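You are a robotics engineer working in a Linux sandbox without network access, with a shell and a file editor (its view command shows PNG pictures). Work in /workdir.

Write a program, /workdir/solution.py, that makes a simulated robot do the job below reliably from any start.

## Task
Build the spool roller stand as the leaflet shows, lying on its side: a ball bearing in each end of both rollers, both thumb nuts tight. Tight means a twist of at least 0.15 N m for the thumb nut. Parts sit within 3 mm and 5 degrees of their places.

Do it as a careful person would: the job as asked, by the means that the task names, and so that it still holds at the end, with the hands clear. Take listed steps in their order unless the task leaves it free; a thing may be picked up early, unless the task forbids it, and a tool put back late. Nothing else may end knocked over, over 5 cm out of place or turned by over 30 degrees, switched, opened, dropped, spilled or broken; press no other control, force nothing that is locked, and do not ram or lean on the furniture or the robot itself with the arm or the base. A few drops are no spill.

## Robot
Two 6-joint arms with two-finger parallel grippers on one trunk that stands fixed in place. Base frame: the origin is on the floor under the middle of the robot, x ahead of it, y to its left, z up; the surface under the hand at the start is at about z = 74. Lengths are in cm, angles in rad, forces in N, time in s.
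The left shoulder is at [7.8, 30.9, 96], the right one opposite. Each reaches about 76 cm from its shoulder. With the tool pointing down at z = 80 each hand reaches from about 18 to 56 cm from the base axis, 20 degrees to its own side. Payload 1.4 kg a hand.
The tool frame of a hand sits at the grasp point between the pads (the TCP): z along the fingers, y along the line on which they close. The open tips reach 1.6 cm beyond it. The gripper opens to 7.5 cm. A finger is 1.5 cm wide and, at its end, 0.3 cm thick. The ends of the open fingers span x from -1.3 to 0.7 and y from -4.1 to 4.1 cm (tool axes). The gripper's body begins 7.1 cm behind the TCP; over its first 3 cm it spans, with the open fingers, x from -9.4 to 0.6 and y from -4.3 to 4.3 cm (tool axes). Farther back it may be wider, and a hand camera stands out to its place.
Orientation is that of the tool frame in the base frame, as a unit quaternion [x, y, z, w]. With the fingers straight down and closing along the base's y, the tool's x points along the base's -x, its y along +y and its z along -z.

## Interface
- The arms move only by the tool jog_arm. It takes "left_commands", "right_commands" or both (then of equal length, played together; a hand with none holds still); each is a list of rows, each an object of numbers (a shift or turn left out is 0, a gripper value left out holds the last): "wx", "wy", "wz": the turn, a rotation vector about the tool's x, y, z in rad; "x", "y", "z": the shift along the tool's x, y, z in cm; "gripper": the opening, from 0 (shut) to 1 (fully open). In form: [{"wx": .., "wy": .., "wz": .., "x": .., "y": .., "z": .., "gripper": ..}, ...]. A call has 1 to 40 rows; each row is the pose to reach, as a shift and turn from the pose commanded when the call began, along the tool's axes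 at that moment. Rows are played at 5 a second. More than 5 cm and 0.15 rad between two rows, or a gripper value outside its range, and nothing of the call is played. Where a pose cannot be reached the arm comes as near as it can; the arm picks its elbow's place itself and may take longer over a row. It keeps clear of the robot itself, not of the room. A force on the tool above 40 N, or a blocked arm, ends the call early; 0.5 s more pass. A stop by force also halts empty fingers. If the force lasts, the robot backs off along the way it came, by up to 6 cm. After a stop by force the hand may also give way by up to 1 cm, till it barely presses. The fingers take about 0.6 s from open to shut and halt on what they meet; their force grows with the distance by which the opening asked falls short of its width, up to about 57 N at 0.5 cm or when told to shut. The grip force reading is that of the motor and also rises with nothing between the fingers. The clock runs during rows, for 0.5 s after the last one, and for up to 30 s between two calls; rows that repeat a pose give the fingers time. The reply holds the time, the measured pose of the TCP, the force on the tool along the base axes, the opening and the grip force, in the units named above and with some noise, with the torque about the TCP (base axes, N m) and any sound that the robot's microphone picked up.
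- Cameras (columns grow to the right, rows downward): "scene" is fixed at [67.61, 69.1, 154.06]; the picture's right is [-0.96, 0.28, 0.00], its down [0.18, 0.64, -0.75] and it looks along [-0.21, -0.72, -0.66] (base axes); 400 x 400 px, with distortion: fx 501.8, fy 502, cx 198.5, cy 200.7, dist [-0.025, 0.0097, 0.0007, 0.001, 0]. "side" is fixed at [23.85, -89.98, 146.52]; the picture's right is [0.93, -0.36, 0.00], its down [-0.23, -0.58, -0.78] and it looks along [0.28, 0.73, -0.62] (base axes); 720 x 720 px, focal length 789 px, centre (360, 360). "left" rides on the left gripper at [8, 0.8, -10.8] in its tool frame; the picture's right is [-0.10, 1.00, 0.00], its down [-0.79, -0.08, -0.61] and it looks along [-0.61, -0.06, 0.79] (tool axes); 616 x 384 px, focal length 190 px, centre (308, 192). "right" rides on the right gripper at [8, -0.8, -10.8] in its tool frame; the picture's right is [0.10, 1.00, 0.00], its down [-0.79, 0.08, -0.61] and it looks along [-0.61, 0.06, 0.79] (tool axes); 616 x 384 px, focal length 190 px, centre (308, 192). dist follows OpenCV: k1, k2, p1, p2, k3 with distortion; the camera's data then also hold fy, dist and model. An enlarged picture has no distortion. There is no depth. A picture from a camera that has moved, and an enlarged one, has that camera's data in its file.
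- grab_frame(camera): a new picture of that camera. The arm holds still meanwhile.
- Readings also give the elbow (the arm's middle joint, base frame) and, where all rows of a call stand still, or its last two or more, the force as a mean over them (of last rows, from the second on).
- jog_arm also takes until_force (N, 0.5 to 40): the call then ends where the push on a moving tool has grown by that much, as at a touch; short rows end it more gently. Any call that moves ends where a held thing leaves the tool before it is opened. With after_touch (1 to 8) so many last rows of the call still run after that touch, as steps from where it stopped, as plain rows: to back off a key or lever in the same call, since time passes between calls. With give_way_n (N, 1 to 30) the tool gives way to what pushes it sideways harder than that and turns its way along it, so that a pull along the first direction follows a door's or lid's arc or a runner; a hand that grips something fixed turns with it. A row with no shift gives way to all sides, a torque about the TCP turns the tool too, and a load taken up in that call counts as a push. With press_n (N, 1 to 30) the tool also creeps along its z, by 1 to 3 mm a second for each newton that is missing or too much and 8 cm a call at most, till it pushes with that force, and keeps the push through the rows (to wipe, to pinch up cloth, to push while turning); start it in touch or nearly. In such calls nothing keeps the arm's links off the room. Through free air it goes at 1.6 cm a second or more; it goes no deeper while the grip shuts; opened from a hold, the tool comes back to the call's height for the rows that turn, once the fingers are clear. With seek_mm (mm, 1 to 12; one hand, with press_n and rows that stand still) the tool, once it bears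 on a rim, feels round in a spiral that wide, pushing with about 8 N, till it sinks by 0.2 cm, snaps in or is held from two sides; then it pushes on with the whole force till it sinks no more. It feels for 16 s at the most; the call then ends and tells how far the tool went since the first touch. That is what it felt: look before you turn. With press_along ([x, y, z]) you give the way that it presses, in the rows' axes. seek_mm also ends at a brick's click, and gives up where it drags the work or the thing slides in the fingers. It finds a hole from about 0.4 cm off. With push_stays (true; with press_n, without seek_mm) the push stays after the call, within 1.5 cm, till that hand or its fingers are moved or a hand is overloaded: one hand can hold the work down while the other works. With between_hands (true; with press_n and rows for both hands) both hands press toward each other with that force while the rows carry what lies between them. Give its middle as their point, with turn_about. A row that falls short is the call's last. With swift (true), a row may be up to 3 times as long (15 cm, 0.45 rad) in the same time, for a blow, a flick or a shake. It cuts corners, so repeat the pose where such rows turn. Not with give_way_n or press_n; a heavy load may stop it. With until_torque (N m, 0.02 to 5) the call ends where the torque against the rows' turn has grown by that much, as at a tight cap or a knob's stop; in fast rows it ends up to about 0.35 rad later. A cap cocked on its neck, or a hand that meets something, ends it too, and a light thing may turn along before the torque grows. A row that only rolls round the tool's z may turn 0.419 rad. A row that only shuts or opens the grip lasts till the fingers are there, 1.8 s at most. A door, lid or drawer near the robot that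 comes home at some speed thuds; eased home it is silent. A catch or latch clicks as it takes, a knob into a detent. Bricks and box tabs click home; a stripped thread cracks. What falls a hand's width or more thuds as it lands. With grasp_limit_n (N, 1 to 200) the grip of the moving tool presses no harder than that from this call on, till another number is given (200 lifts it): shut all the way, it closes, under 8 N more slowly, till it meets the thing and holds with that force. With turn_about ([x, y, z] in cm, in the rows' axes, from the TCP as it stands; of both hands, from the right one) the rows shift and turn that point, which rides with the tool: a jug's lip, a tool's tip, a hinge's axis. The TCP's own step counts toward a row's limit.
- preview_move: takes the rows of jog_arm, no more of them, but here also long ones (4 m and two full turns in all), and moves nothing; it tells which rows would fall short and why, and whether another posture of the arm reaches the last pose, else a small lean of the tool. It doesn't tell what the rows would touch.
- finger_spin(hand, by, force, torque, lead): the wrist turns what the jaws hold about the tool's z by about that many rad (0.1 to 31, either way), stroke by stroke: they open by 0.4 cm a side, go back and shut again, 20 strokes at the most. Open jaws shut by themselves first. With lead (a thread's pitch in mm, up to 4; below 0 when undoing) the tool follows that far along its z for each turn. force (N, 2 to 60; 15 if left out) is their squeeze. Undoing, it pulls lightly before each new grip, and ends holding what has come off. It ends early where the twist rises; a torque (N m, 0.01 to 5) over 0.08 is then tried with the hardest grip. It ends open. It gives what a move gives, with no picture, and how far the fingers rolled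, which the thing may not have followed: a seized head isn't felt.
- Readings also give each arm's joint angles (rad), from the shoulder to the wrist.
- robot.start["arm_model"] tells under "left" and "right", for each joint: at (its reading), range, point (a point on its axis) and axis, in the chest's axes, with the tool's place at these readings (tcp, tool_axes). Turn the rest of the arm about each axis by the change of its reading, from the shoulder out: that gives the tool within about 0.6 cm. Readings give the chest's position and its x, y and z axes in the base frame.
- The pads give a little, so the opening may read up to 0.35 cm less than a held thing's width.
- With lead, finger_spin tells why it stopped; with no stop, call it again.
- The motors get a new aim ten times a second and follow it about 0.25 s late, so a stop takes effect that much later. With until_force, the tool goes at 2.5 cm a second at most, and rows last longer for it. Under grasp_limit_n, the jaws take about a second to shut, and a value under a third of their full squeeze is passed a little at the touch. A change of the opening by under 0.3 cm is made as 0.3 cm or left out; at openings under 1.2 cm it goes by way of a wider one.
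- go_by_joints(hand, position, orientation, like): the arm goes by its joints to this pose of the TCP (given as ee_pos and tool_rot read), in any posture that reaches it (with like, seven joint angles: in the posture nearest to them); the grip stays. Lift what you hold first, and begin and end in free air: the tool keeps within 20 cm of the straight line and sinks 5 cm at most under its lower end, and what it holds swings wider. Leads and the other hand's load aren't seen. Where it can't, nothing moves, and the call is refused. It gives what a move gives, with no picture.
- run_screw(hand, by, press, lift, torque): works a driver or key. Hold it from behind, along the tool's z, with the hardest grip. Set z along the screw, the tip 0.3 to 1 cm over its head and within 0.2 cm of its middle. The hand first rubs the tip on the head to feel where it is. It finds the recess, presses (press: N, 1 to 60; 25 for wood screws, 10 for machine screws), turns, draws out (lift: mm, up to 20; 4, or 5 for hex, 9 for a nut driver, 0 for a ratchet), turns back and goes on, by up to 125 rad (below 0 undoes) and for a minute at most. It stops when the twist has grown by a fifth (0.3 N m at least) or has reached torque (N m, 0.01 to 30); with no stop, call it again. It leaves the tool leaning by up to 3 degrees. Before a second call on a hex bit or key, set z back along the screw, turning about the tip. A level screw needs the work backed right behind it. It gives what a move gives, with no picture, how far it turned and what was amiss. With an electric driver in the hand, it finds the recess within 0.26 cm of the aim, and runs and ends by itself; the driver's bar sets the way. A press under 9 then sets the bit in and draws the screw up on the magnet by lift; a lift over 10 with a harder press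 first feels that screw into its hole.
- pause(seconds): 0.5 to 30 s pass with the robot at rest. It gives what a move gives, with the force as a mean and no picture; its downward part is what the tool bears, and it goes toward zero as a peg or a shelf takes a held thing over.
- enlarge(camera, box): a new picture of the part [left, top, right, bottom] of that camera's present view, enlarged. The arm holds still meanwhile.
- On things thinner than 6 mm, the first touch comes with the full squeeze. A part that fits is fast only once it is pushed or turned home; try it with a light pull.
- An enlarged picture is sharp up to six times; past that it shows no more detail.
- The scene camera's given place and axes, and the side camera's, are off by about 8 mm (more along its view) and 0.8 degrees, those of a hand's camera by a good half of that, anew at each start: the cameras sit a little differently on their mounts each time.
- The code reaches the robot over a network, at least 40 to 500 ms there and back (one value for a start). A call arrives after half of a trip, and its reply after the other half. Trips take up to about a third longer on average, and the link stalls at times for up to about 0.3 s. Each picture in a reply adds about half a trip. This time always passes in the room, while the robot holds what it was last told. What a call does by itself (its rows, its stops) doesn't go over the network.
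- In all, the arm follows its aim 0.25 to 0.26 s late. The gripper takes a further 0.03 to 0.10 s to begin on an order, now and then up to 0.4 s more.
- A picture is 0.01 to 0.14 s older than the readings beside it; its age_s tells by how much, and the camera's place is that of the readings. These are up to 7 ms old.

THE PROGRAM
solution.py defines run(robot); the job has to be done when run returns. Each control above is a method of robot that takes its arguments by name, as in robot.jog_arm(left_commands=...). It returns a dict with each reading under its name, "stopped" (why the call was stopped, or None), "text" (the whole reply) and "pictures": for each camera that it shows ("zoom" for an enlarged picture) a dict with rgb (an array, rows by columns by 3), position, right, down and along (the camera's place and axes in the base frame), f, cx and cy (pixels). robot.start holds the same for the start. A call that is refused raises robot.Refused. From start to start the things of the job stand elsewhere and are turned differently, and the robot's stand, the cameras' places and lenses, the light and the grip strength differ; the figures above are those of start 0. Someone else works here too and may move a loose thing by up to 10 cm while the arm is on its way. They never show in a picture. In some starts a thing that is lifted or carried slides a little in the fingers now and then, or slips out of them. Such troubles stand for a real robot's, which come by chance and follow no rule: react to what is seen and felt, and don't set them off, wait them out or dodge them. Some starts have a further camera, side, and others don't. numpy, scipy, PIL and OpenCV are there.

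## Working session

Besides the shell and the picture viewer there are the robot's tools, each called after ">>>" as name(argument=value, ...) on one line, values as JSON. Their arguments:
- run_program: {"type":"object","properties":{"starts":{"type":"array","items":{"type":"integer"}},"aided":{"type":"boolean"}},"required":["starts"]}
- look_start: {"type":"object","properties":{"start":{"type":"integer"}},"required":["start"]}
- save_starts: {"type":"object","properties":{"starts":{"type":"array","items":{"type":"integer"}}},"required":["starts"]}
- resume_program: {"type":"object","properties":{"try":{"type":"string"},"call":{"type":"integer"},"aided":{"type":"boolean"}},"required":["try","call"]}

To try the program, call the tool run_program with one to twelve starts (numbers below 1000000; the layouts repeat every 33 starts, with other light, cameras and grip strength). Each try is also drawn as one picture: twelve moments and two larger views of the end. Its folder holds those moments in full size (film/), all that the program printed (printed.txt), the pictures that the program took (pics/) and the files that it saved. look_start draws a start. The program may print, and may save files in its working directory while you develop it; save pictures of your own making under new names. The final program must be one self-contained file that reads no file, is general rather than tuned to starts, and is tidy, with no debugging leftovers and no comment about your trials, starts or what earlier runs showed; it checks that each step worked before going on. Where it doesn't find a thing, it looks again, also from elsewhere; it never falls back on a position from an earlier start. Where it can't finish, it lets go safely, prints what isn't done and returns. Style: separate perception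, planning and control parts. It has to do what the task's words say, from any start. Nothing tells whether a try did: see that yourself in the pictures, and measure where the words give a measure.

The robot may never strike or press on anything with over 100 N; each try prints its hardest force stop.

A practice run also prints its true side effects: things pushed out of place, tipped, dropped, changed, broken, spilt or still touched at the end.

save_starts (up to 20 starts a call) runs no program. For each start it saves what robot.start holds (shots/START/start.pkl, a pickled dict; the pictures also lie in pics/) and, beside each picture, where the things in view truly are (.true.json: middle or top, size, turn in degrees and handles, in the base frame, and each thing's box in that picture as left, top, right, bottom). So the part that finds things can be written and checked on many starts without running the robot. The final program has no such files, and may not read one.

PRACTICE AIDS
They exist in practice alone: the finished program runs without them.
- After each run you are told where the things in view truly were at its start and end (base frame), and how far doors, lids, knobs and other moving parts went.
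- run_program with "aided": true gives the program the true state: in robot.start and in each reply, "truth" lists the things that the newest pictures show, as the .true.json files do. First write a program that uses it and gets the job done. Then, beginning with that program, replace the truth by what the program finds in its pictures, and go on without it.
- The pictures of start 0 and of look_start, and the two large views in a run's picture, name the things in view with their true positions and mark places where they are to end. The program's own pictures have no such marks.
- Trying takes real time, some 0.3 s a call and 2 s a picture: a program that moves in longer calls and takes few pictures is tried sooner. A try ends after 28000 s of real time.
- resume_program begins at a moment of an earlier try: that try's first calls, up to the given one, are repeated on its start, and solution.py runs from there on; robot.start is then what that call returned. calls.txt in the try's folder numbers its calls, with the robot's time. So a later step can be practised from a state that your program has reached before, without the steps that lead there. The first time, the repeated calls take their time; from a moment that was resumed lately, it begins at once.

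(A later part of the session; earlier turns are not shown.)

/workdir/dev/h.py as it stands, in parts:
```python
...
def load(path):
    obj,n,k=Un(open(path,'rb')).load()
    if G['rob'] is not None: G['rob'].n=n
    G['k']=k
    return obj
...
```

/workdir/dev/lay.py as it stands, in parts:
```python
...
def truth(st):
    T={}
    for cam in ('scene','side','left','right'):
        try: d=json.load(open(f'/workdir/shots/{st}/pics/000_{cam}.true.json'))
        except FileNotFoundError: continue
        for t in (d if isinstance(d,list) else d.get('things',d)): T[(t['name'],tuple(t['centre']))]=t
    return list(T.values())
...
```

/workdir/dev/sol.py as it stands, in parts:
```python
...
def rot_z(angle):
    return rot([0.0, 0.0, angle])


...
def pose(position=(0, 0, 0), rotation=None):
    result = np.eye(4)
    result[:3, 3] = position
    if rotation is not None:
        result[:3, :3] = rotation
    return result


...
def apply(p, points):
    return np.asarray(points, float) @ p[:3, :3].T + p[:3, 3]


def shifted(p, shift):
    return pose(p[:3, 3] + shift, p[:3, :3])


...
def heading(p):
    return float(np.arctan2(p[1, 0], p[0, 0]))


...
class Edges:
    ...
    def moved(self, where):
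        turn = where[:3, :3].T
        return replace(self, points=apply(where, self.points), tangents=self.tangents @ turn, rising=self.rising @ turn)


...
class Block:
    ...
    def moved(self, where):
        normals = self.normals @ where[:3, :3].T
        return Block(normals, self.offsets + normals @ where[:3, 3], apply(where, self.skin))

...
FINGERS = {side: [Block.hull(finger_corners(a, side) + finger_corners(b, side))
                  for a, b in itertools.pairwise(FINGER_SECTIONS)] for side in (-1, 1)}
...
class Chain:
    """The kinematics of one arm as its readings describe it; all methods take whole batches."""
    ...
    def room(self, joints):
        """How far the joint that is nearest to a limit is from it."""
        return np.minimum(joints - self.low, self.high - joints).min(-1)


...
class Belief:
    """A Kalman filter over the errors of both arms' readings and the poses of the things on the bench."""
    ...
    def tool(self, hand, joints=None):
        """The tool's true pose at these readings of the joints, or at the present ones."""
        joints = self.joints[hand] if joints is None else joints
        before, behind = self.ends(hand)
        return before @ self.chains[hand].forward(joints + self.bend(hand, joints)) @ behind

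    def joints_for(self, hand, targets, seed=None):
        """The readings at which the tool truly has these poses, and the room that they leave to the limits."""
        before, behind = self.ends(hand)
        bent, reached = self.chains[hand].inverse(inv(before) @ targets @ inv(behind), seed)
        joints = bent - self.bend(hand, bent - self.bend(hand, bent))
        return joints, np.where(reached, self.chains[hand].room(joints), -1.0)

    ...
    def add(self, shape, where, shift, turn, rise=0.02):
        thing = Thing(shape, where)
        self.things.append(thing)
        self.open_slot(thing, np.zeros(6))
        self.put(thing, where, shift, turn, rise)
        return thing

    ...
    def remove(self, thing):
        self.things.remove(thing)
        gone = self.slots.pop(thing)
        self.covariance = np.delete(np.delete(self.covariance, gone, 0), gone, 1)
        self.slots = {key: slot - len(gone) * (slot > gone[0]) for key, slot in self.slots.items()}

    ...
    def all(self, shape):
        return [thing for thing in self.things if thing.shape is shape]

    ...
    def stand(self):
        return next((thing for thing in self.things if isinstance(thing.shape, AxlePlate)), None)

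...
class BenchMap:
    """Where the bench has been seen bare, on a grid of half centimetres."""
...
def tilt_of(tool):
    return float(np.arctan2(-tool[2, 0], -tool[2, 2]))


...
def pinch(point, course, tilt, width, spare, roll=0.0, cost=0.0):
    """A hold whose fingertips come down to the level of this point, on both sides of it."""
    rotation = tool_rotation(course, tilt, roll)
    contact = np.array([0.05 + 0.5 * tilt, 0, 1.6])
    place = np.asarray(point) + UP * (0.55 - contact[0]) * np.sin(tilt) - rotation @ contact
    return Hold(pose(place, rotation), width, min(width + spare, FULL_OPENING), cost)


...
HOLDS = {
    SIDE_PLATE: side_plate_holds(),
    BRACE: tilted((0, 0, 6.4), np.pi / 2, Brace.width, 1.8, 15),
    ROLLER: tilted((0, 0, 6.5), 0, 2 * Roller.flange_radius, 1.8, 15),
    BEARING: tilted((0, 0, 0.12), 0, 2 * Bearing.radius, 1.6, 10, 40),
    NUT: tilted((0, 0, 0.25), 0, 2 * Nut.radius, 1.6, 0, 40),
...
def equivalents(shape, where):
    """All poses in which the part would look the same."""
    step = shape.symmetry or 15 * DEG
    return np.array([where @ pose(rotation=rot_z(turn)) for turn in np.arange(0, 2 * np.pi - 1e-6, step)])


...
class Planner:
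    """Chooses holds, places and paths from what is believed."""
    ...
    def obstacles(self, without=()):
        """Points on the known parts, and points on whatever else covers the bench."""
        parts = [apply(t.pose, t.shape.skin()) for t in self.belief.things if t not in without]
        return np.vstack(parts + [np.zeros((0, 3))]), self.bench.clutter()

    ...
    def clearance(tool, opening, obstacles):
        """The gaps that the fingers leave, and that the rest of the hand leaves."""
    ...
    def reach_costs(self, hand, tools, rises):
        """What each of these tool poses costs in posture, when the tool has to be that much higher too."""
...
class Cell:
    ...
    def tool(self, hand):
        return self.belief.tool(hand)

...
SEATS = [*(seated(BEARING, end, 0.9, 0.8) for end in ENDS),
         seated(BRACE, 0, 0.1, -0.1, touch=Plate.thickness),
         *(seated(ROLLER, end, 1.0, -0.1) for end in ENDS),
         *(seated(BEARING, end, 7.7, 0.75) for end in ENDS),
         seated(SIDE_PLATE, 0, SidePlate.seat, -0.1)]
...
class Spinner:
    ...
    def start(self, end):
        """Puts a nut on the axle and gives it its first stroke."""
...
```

```bash
cd /workdir; cat > dev/t_r2.py <<'E'
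import h as H, sol as S, numpy as np, pickle, lay, sys
N={'axle plate':S.AXLE_PLATE,'side plate':S.SIDE_PLATE,'cross brace':S.BRACE,'flanged roller':S.ROLLER,'ball bearing':S.BEARING,'thumb nut':S.NUT}
for st,seat in ((4,S.SEATS[2]),(21,S.SEATS[-1]),(31,S.SEATS[-1])):
    b=S.Belief(pickle.load(open(f'/workdir/shots/{st}/start.pkl','rb'))); P=S.Planner(b,S.BenchMap())
    for t in lay.truth(st):
        if t['name'] in N: b.add(N[t['name']],S.pose((*t['centre'][:2],t['foot_top_z'][0]),S.rot_z(t['yaw']*S.DEG)),.1,.1)
    b.remove(b.stand); t=b.all(seat.shape)[0]; print(st,t.place,S.heading(t.pose)/S.DEG,b.chains['right'].shoulder)
    spot=S.pose((41,0,74),S.rot_z(np.pi/2)); n=0
    for hand in S.HANDS:
      for hold in S.HOLDS[seat.shape]:
        tools=S.equivalents(t.shape,t.pose)@hold.tool
        c=P.reach_costs(hand,tools,(0,3.5)); pc=P.reach_costs(hand,S.equivalents(t.shape,spot@seat.pose)@hold.tool,seat.rises)
        for k in range(2):
            if np.isfinite(c[k]) and n<9: n+=1; print(' ',hand,'%.0f'%(S.tilt_of(hold.tool)/S.DEG),hold.tool[:3,3],'%.1f %.1f'%(hold.cost,c[k]),pc,np.array(P.clearance(tools[k],hold.opening,P.obstacles([t]))))
E
python3 dev/t_r2.py; W=150 dev/lg 26 21 0 1 | grep -E "side plate|set down"
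```

```text
4 [ 30.5 -36.2  74.5] -57.0 [  6.01 -29.99  91.91]
  right -0 [0.   0.05 8.  ] 0.5 0.1 [ inf 0.63] [9. 9.]
  right 5 [-0.   -0.05  8.04] 0.2 0.1 [ inf 0.07] [9. 9.]
  right 10 [-0.   -0.14  8.07] 0.1 0.1 [ inf 0.07] [9. 9.]
  right 15 [-0.   -0.24  8.09] 0.0 0.1 [ inf 0.07] [9. 9.]
  right 20 [-0.   -0.34  8.09] 0.1 0.1 [ inf 0.07] [9. 9.]
  right 25 [-0.   -0.43  8.08] 0.2 0.1 [ inf 0.08] [9. 9.]
  right 30 [-0.   -0.53  8.06] 0.5 0.2 [ inf 0.08] [9. 9.]
  right 35 [-0.   -0.63  8.03] 0.8 0.4 [ inf 0.08] [9. 9.]
  right 40 [-0.   -0.72  7.98] 1.3 0.5 [ inf 0.07] [9.   8.47]
21 [ 67.  -12.7  75.2] -89.0 [  5.99 -29.99  91.9 ]
31 [ 64.8 -13.5  75.2] -62.0 [  6.01 -29.99  91.9 ]
  right 41 [-0.69 -0.41  1.29] 9.4 2.7 [0.19  inf] [6.35 1.69]
  right 41 [-6.49 -0.41  1.29] 12.3 3.4 [0.24  inf] [3.43 1.69]
side plate [66.92 -9.16 75.18] 94 5 err [-0.08 3.54] 2.8
  set down [46. 1. 74.] 97.5
```

```bash
cd /workdir; cat > dev/t_r3.py <<'E'
import h as H, sol as S, numpy as np, pickle, lay, sys
S.Chain.STRAIGHTEST=0.25
job,k=H.load('/workdir/runs/026_start21/ck_07.pkl'); b=job.belief; P=job.cell.planner; t=b.all(S.SIDE_PLATE)[0]
b.chains['right'].low[2]=0.2
print(t.place,S.heading(t.pose)/S.DEG,b.stand.place); R=[]
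for tt in (0,10,20,30,40,50):
  for roll in (-11,-15,-19,-23,11,15,19,23):
    for al in (0,-5.8,5.8):
      h=S.pinch((al,0,-.25),0,tt*S.DEG,5,1.8,roll*S.DEG)
      for e in S.equivalents(t.shape,t.pose):
        T=np.array([S.shifted(e@h.tool,r*S.UP) for r in (0,2.5,3.5,4.5)]); q,room=b.joints_for('right',T)
        if room[0]>0.04:
            low=[min(S.apply(T[0],s.moved(S.pose((0,side*w/2,0))).skin)[:,2].min() for s in S.FINGERS[side])-74 for w in (6.8,5) for side in (-1,1)]
            R.append((abs(roll),-q[0,2],f"{tt} {roll} {al} J3 {np.where(room>0,q[:,2],0)} tips {np.array(low)} gap {P.clearance(T[0],6.8,P.obstacles([t]))[1]:.1f}"))
for r in (11,15,19,23):
    for x in sorted(x for x in R if x[0]==r)[:4]: print(x[2])
E
python3 dev/t_r3.py; python3 - <<'E'
import cv2,glob
a=cv2.imread('/workdir/runs/026_start21/f/147_axle.jpg')[230:384,240:460]
b=cv2.imread(sorted(glob.glob('/workdir/runs/026_start28/pics/*right*.png'))[-1])
cv2.imwrite('/workdir/view/a.png',cv2.hconcat([cv2.resize(a,(549,384)),cv2.resize(cv2.imread('/workdir/runs/026_start0/f/210_trouble.jpg')[140:220,100:180],(384,384),interpolation=cv2.INTER_CUBIC)]))
E
```

```text
[66.98 -9.2  75.18] 93.97852915463173 [46.04  1.   74.  ]
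50 15 0 J3 [0.5  0.47 0.45 0.41] tips [1.45 0.27 1.3  0.42] gap -0.7
50 15 5.8 J3 [0.38 0.33 0.   0.  ] tips [1.44 0.26 1.29 0.41] gap -0.7
50 15 -5.8 J3 [0.31 0.   0.   0.  ] tips [1.46 0.28 1.31 0.43] gap -0.7
50 19 0 J3 [0.83 0.82 0.81 0.8 ] tips [1.6  0.12 1.41 0.3 ] gap -0.9
50 19 -5.8 J3 [0.79 0.78 0.77 0.75] tips [1.61 0.13 1.42 0.31] gap -0.9
50 19 5.8 J3 [0.76 0.76 0.75 0.74] tips [1.59 0.1  1.4  0.29] gap -0.9
40 19 -5.8 J3 [0.74 0.71 0.69 0.67] tips [ 1.75 -0.02  1.53  0.21] gap 1.4
50 23 0 J3 [1.02 1.01 1.01 1.  ] tips [ 1.74 -0.04  1.52  0.19] gap -1.2
50 23 -5.8 J3 [1.   1.   0.99 0.99] tips [ 1.75 -0.03  1.53  0.2 ] gap -1.2
40 23 -5.8 J3 [0.96 0.95 0.94 0.92] tips [ 1.92 -0.2   1.65  0.07] gap 1.1
50 23 5.8 J3 [0.95 0.95 0.95 0.94] tips [ 1.73 -0.05  1.51  0.18] gap -1.2
```

View /workdir/view/a.png

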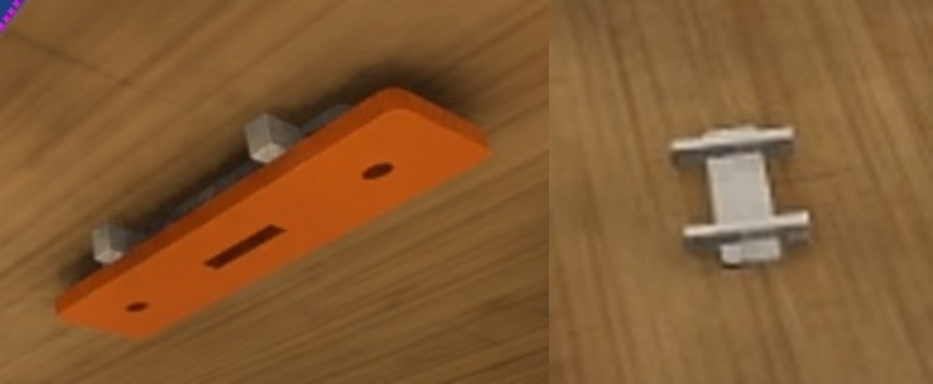

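```bash
cd /workdir && wc -l src/*.py dev/h.py && ls
```

```text
   114 src/a_base.py
   381 src/b_shapes.py
    90 src/b_zchain.py
   257 src/c_vision.py
   191 src/d_belief.py
   241 src/e_eye.py
   367 src/f_plan.py
    87 src/g_arm.py
   115 src/h_cell.py
   151 src/i_scout.py
   251 src/j_fitter.py
   155 src/k_nuts.py
    74 src/l_job.py
   165 dev/h.py
  2639 total
cmd
dev
pics
runs
shots
solution.py
src
start0
view
```

```bash
cd /workdir && cat src/a_base.py src/b_shapes.py
```

```text
"""Builds the spool roller stand with two soft arms that are guided by their hand cameras.

The file has five parts: geometry, perception, planning, control and the job itself.
Lengths are in cm, angles in rad, and poses are 4 x 4 matrices.
"""
import collections
import contextlib
import functools
import itertools
from dataclasses import dataclass, replace

import cv2
import numpy as np
from scipy.linalg import block_diag
from scipy.spatial import ConvexHull
from scipy.spatial.transform import Rotation
from scipy.stats import siegelslopes

# ======================================================================================
# Geometry
# ======================================================================================

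UP = np.array([0.0, 0.0, 1.0])
HANDS = ("left", "right")
SIDES = {"left": 1, "right": -1}
OTHER = {"left": "right", "right": "left"}
DEG = np.pi / 180


def unit(v):
    v = np.asarray(v, float)
    return v / np.maximum(np.linalg.norm(v, axis=-1, keepdims=True), 1e-12)


def norm(v):
    return float(np.linalg.norm(v))


def wrap(angle, period=2 * np.pi):
    return (angle + period / 2) % period - period / 2


def rot(vector):
    return cv2.Rodrigues(np.asarray(vector, float))[0]


def rot_z(angle):
    return rot([0.0, 0.0, angle])


def rot_vector(matrix):
    return Rotation.from_matrix(matrix).as_rotvec()


def nearest_rotation(matrix):
    return Rotation.from_matrix(matrix).as_matrix()


def turn_between(a, b):
    """The smallest rotation that takes direction a to direction b."""
    a, b = unit(a), unit(b)
    axis = np.cross(a, b)
    return rot(unit(axis) * np.arctan2(norm(axis), a @ b))


def angle_between(a, b):
    return float(np.arccos(np.clip(unit(a) @ unit(b), -1, 1)))


def pose(position=(0, 0, 0), rotation=None):
    result = np.eye(4)
    result[:3, 3] = position
    if rotation is not None:
        result[:3, :3] = rotation
    return result


def inv(p):
    return pose(-p[:3, :3].T @ p[:3, 3], p[:3, :3].T)


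def apply(p, points):
    return np.asarray(points, float) @ p[:3, :3].T + p[:3, 3]


def shifted(p, shift):
    return pose(p[:3, 3] + shift, p[:3, :3])


def difference(a, b):
    """Shift and turn from pose a to pose b, in the axes of a."""
    step = inv(a) @ b
    return np.r_[step[:3, 3], rot_vector(step[:3, :3])]


def stepped(p, step):
    return p @ pose(step[:3], rot(step[3:]))


def blend(a, b, share):
    return stepped(a, difference(a, b) * share)


def heading(p):
    return float(np.arctan2(p[1, 0], p[0, 0]))


def lean(p):
    return angle_between(p[:3, 2], UP)


def upright(p):
    """The same pose with its z axis turned to the vertical."""
    return pose(p[:3, 3], turn_between(p[:3, 2], UP) @ p[:3, :3])


# ======================================================================================
# Geometry: the shapes of the parts, each with its origin in the middle of its underside
# ======================================================================================

TOP, BOTTOM = (0, 90), (0, -90)


@dataclass
class Edges:
    """Points on edges, with the way the edge runs and the way a colour channel rises across it."""
    points: np.ndarray
    tangents: np.ndarray
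    rising: np.ndarray
    channels: np.ndarray
    weights: np.ndarray
    play: np.ndarray              # how far a loose part may have the edge out of place

    @staticmethod
    def of(points, tangents, rising, channel, weight=1.0):
        count = len(points)
        return Edges(points, np.broadcast_to(tangents, (count, 3)), np.broadcast_to(rising, (count, 3)),
                     np.full(count, CHANNEL_INDEX[channel]), np.full(count, float(weight)), np.zeros(count))

    @staticmethod
    def join(pieces):
        return Edges(*(np.concatenate([getattr(p, name) for p in pieces]) for name in Edges.__annotations__))

    def subset(self, keep):
        return Edges(*(getattr(self, name)[keep] for name in Edges.__annotations__))

    def moved(self, where):
        turn = where[:3, :3].T
        return replace(self, points=apply(where, self.points), tangents=self.tangents @ turn, rising=self.rising @ turn)


@dataclass
class Block:
    """A convex solid: the planes of its faces, and points spread over its skin."""
    normals: np.ndarray
    offsets: np.ndarray
    skin: np.ndarray

    @staticmethod
    def box(low, high):
        grid = np.array(list(itertools.product(*(spaced(a, b) for a, b in zip(low, high)))))
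        skin = grid[np.any(np.isclose(grid, low) | np.isclose(grid, high), axis=1)]
        return Block(np.vstack([np.eye(3), -np.eye(3)]), np.r_[high, -np.asarray(low, float)], skin)

    @staticmethod
    def column(radius, bottom, top, centre=(0, 0), sides=16):
        normals = radial(np.arange(sides) * 2 * np.pi / sides)
        offsets = normals[:, :2] @ centre + radius * np.cos(np.pi / sides)
        skin = np.vstack([circle(radius, z, centre, int(6 + 8 * radius))[0] for z in spaced(bottom, top)])
        return Block(np.vstack([normals, UP, -UP]), np.r_[offsets, top, -bottom], skin)

    @staticmethod
    def hull(corners):
        planes = np.unique(ConvexHull(corners).equations.round(6), axis=0)
        return Block(planes[:, :3], -planes[:, 3], np.array(corners, float))

    def grown(self, margin):
        return Block(self.normals, self.offsets + margin, self.skin)

    def moved(self, where):
        normals = self.normals @ where[:3, :3].T
        return Block(normals, self.offsets + normals @ where[:3, 3], apply(where, self.skin))

    def distance(self, points):
        """A lower bound of each point's distance, below zero inside."""
        return (points @ self.normals.T - self.offsets).max(-1)

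    def blocks(self, eye, points):
        """Whether the solid lies between the eye and each point."""
        room = self.offsets - 0.015 - self.normals @ eye
        rate = (points - eye) @ self.normals.T
        share = room / np.where(np.abs(rate) < 1e-9, 1e-9, rate)
        enter = np.where(rate < 0, share, 0).max(-1)
        leave = np.where(rate >= 0, share, 1).min(-1)
        return enter < leave


def spaced(low, high, spacing=0.7):
    return np.linspace(low, high, 1 + int(np.ceil((high - low) / spacing)))


def radial(angles):
    return np.stack([np.cos(angles), np.sin(angles), np.zeros_like(angles)], -1)


def circle(radius, height, centre=(0, 0), count=48):
    """A level circle as its points and their outward directions."""
    outward = radial((np.arange(count) + 0.5) * 2 * np.pi / count)
    return outward * radius + [centre[0], centre[1], height], outward


def rectangle(half_x, half_y, height, corner=0.1, spacing=0.25):
    """The straight sides of a level rectangle as their points and outward directions."""
    points, outward = [], []
    for axis, sign in itertools.product((0, 1), (-1, 1)):
        half = (half_x, half_y)
        reach = half[1 - axis] - corner
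        side = np.full((max(3, int(2 * reach / spacing)), 3), float(height))
        side[:, axis], side[:, 1 - axis] = sign * half[axis], np.linspace(-reach, reach, len(side))
        points.append(side)
        outward.append(np.tile(sign * np.eye(3)[axis], (len(side), 1)))
    return np.vstack(points), np.vstack(outward)


def facing(eye, points, normals):
    return np.einsum("ni,ni->n", unit(eye - points), np.broadcast_to(normals, points.shape))


def marking(eye, outline, channel, inward=True, weight=1.0, face=UP):
    """An outline on a level face, across which the channel rises inward or outward."""
    points, outward = outline
    edges = Edges.of(points, np.cross(UP, outward), -outward if inward else outward, channel, weight)
    return edges.subset(facing(eye, points, face) > 0.1)


def rim(eye, outline, slopes, channel, sign=1, weight=1.0):
    """Those parts of a rim that stand out against what lies behind.

    slopes tells how many degrees the normals of the rim's two faces point above the level.
    """
    points, outward = outline
    first, second = (outward * np.cos(s * DEG) + UP * np.sin(s * DEG) for s in slopes)
    edges = Edges.of(points, np.cross(UP, outward), -sign * unit(first + second), channel, weight)
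    return edges.subset(facing(eye, points, first) * facing(eye, points, second) < 0)


def flanks(eye, radius, bottom, top, channel, centre=(0, 0), sign=1, weight=1.0, spacing=0.2):
    """The two lines along which an upright cylinder ends for the eye."""
    away = eye[:2] - centre
    bearing, spread = np.arctan2(away[1], away[0]), np.arccos(min(1.0, radius / max(norm(away), 1e-6)))
    heights = np.linspace(bottom, top, max(3, int((top - bottom) / spacing)))
    outward = np.repeat(radial(np.array([bearing - spread, bearing + spread])), len(heights), axis=0)
    points = outward * radius + [centre[0], centre[1], 0] + np.tile(heights, 2)[:, None] * UP
    return Edges.of(points, UP, -sign * outward, channel, weight).subset(np.full(len(points), spread > 0.5))


def box_outline(eye, low, high, channel, skip=None, spacing=0.15):
    """The silhouette of a box, without the edges of the face whose normal is skip."""
    pieces = []
    for axis, signs in itertools.product(range(3), itertools.product((-1, 1), repeat=2)):
        others = [k for k in range(3) if k != axis]
        normals = [sign * np.eye(3)[k] for k, sign in zip(others, signs)]
        if skip is not None and any(n @ skip > 0.5 for n in normals):
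            continue
        points = np.zeros((max(2, int((high[axis] - low[axis]) / spacing)), 3))
        points[:, axis] = np.linspace(low[axis] + 0.12, high[axis] - 0.12, len(points))
        for k, sign in zip(others, signs):
            points[:, k] = high[k] if sign > 0 else low[k]
        edges = Edges.of(points, np.eye(3)[axis], -normals[0] - normals[1], channel)
        pieces.append(edges.subset(facing(eye, points, normals[0]) * facing(eye, points, normals[1]) < 0))
    return Edges.join(pieces)


class Shape:
    """What all parts have: solids, the edges that an eye sees, and the turns that leave them the same."""
    name: str
    height: float
    solids: list
    rests = (0.0,)                # heights above the bench at which it may be found
    symmetry = np.pi              # the smallest turn that changes nothing; 0 for a round part
    play = 0.08                   # how far it may be out of place on the stand
    fit_error = (0.015, 0.002)    # how well its edges can give its place and its attitude
    depth_error = 0.002           # and its distance from the eye, as a share of it

    def edges(self, eye):
        raise NotImplementedError

    def pieces(self, where):
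        """The parts that it consists of, each with its pose."""
        return [(self, where)]

    def skin(self):
        return np.vstack([solid.skin for solid in self.solids])

    def solids_at(self, where, margin=0.0):
        return [solid.grown(margin).moved(where) for solid in self.solids]

    def against_background(self, eye, edges, solids):
        behind = edges.points + unit(edges.points - eye) * 30
        covered = np.zeros(len(behind), bool)
        for solid in solids:
            covered |= solid.blocks(eye, behind)
        return edges.subset(~covered)


class Plate(Shape):
    """What the two plates have in common."""
    name, height, rests = "plate", 0.8, (0.6,)
    length, width, thickness = 15.0, 5.0, 0.8
    slot = (3.07, 0.87)
    pitch = 5.2                   # from the middle to each axle
    axles = ((-pitch, 0.0), (pitch, 0.0))
    solids = [Block.box((-7.5, -2.5, 0), (7.5, 2.5, 0.8))]

    def slab_edges(self, eye):
        top, bottom = (rectangle(self.length / 2, self.width / 2, z, 0.6) for z in (self.thickness, 0))
        slot = rectangle(self.slot[0] / 2, self.slot[1] / 2, self.thickness, 0.12, 0.15)
        return [rim(eye, top, TOP, "orange"), rim(eye, bottom, BOTTOM, "orange", weight=0.6),
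                marking(eye, slot, "bright", inward=False)]

    def edges(self, eye):
        return Edges.join(self.slab_edges(eye))


class SidePlate(Plate):
    name, rests, play = "side plate", (1.2, 0.0), 0.04
    hole_radius, seat = 0.436, 8.5

    def edges(self, eye):
        holes = [marking(eye, circle(self.hole_radius, self.height, c, 16), "bright", False) for c in self.axles]
        return Edges.join(self.slab_edges(eye) + holes)


class AxlePlate(Plate):
    name, height, rests = "axle plate", 10.15, (0.0,)
    thread, radius, chamfer, flat = 8.6, 0.4, 0.13, 0.305
    solids = Plate.solids + [Block.column(0.38, 0.8, 10.0, c) for c in Plate.axles]

    def tip_edges(self, eye, among_greys=False):
        """The axles' tips, which may be lighter or darker than a grey background."""
        channel, shoulder = "any" if among_greys else "steel", self.height - self.chamfer
        pieces = []
        for centre in self.axles:
            top = circle(self.flat if among_greys else self.radius - self.chamfer, self.height, centre, 24)
            pieces += [flanks(eye, self.radius, self.thread + 0.3, shoulder - 0.05, channel, centre, spacing=0.12),
                       rim(eye, circle(self.radius, shoulder, centre, 32), (0, 45), channel),
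                       marking(eye, top, channel) if among_greys else rim(eye, top, (45, 90), channel)]
        return pieces

    def edges(self, eye):
        return Edges.join(self.slab_edges(eye) + self.tip_edges(eye))


class Bearing(Shape):
    name, height, rests, symmetry, play = "bearing", 0.7, (1.6, 0.0), 0, 0.03
    fit_error, depth_error = (0.03, 0.015), 0.012
    radius = 1.1
    seal = (0.617, 0.933)
    solids = [Block.column(1.1, 0, 0.7)]

    def edges(self, eye):
        return Edges.join([marking(eye, circle(self.seal[1], self.height), "red"),
                           marking(eye, circle(self.seal[0], self.height, count=32), "red", inward=False)])


class Roller(Shape):
    name, height, symmetry = "roller", 7.4, 0
    fit_error, depth_error = (0.03, 0.004), 0.005
    radius, flange_radius, flange, mouth = 1.5, 1.9, 0.3, 1.2
    solids = [Block.column(1.5, 0, 7.4), Block.column(1.9, 0, 0.3), Block.column(1.9, 7.1, 7.4)]

    def edges(self, eye):
        pieces = [flanks(eye, self.radius, self.flange + 0.2, self.height - self.flange - 0.2, "pale"),
                  marking(eye, circle(self.mouth, self.height, count=40), "bright", inward=False)]
        for bottom in (0, self.height - self.flange):
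            for z, face in ((bottom, BOTTOM), (bottom + self.flange, TOP)):
                edges = rim(eye, circle(self.flange_radius, z, count=64), face, "pale")
                pieces.append(self.against_background(eye, edges, self.solids[:1]))
        return Edges.join(pieces)


class Brace(Shape):
    name, height, rests = "cross brace", 9.1, (0.5,)
    fit_error, depth_error = (0.03, 0.006), 0.005
    width, thickness = 4.2, 0.8
    tab_width, tab = 3.0, 0.7
    solids = [Block.box((-2.1, -0.4, 0.7), (2.1, 0.4, 8.4)), Block.box((-1.5, -0.4, 0.1), (1.5, 0.4, 9.0))]

    def edges(self, eye):
        x, y, tab_x = self.width / 2, self.thickness / 2, self.tab_width / 2
        edges = Edges.join([box_outline(eye, (-x, -y, self.tab), (x, y, self.height - self.tab), "blue"),
                            box_outline(eye, (-tab_x, -y, self.height - self.tab), (tab_x, y, self.height - 0.08),
                                        "blue", skip=-UP)])
        return self.against_background(eye, edges, [solid.grown(-0.05) for solid in self.solids])


class Nut(Shape):
    name, height, symmetry = "thumb nut", 1.4, 0
    fit_error, depth_error = (0.04, 0.02), 0.01
    radius, boss, bore = 1.4, 0.4, 0.43
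    start, seat, lead = 10.05, 9.3, 0.125      # heights on the stand at which its thread takes and ends
    solids = [Block.column(1.4, 0.4, 1.4), Block.column(0.7, 0, 0.4)]

    def edges(self, eye):
        return Edges.join([rim(eye, circle(self.radius, self.height, count=64), TOP, "dark"),
                           rim(eye, circle(self.radius, self.boss, count=64), BOTTOM, "dark"),
                           flanks(eye, self.radius + 0.03, self.boss + 0.1, self.height - 0.1, "dark", weight=0.5),
                           marking(eye, circle(self.bore, self.height, count=16), "dark")])


PLATE, SIDE_PLATE, AXLE_PLATE = Plate(), SidePlate(), AxlePlate()
BEARING, ROLLER, BRACE, NUT = Bearing(), Roller(), Brace(), Nut()
NEEDED = {AXLE_PLATE: 1, SIDE_PLATE: 1, BRACE: 1, ROLLER: 2, NUT: 2, BEARING: 4}


class Stand(AxlePlate):
    """The axle plate with the parts that are on it so far, each as its shape and its pose on the plate."""

    def __init__(self, parts=()):
        self.parts = list(parts)
        self.solids = AXLE_PLATE.solids + [s for shape, seat in self.parts for s in shape.solids_at(seat)]

    def without(self, shape, seat):
        return Stand(part for part in self.parts if part[0] is not shape or norm(part[1][:3, 3] - seat[:3, 3]) > 2)

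    def plus(self, shape, seat):
        return Stand(self.without(shape, seat).parts + [(shape, seat)])

    def has(self, shape, seat=None):
        if seat is None:
            return any(part is shape for part, _ in self.parts)
        return len(self.without(shape, seat).parts) < len(self.parts)

    def pieces(self, where):
        return [(AXLE_PLATE, where)] + [(shape, where @ seat) for shape, seat in self.parts]

    def edges(self, eye):
        pieces = self.slab_edges(eye) + self.tip_edges(eye, self.has(ROLLER) and not self.has(SIDE_PLATE))
        for part in self.parts:
            shape, seat = part
            edges = shape.edges(apply(inv(seat), eye)).moved(seat)
            if shape in (ROLLER, BRACE):
                edges = edges.subset(edges.channels != CHANNEL_INDEX["bright"])
                behind = [s for other in self.parts if other is not part and other[0] in (ROLLER, BRACE)
                          for s in other[0].solids_at(other[1], 0.15)]
                edges = self.against_background(eye, edges, behind)
            if shape is SIDE_PLATE:
                edges = edges.subset(edges.channels == CHANNEL_INDEX["orange"])
            pieces.append(replace(edges, weights=edges.weights * (0.014 / shape.play) ** 2, play=edges.play + shape.play))
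        return Edges.join(pieces)


class FingerOutline(Shape):
    """The fingers as their own camera sees them, dark against the bench; the origin is the TCP."""
    solids = []
    lines = (((0.51, 0.06, 1.45), (0.56, 0.16, 1.45), (0, 0, 1), 3),          # from, to, way out, points
             ((0.54, 0.35, 1.06), (0.55, 0.77, -1.32), (0, 1, 0), 20),
             ((0.59, 1.01, -1.95), (0.61, 1.73, -3.7), (0, 1, 0), 16),
             ((0.32, 0.0, 1.47), (-0.38, 0.0, 1.47), (0, -1, 0), 6),
             ((-0.96, 0.0, 1.12), (-2.85, 0.0, -1.47), (0, -1, 0), 16))

    def __init__(self, opening):
        self.opening = opening

    def edges(self, eye):
        pieces = []
        for side, (first, last, way_out, count) in itertools.product((-1, 1), self.lines):
            if way_out[1] < 0 and side * eye[1] > self.opening / 2 - 0.3:
                continue
            mirror = np.array([1, side, 1])
            points = (np.linspace(first, last, count) + [0, self.opening / 2, 0]) * mirror
            pieces.append(Edges.of(points, unit(points[-1] - points[0]), way_out * mirror, "bright",
                                   3 if way_out[2] else 1))
        return Edges.join(pieces)


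FINGERTIPS = np.array([0.0, 0.0, 1.2])
FINGER_SECTIONS = ((1.6, -0.7, 0.6, 0.3), (-1.5, -3.2, 0.7, 0.8), (-4.7, -8.5, 0.7, 2.2), (-7.1, -9.5, 0.7, 2.8))
GRIPPER_BODY = Block.box((-9.4, -4.6, -14), (0.7, 4.6, -6.8))
HAND_CAMERA = Block.box((0, -2.8, -14), (10.5, 2.8, -8.8))
WRIST = Block.box((-16, -4.5, -28), (0, 4.5, -13))


def finger_corners(section, side):
    z, back, front, thickness = section
    return [(x, side * y, z) for x in (back, front) for y in (0, thickness)]


FINGERS = {side: [Block.hull(finger_corners(a, side) + finger_corners(b, side))
                  for a, b in itertools.pairwise(FINGER_SECTIONS)] for side in (-1, 1)}


def gripper_solids(opening):
    """The fingers and their body, in the tool's axes."""
    return [solid.moved(pose((0, side * opening / 2, 0))) for side in (-1, 1) for solid in FINGERS[side]] + [GRIPPER_BODY]
```

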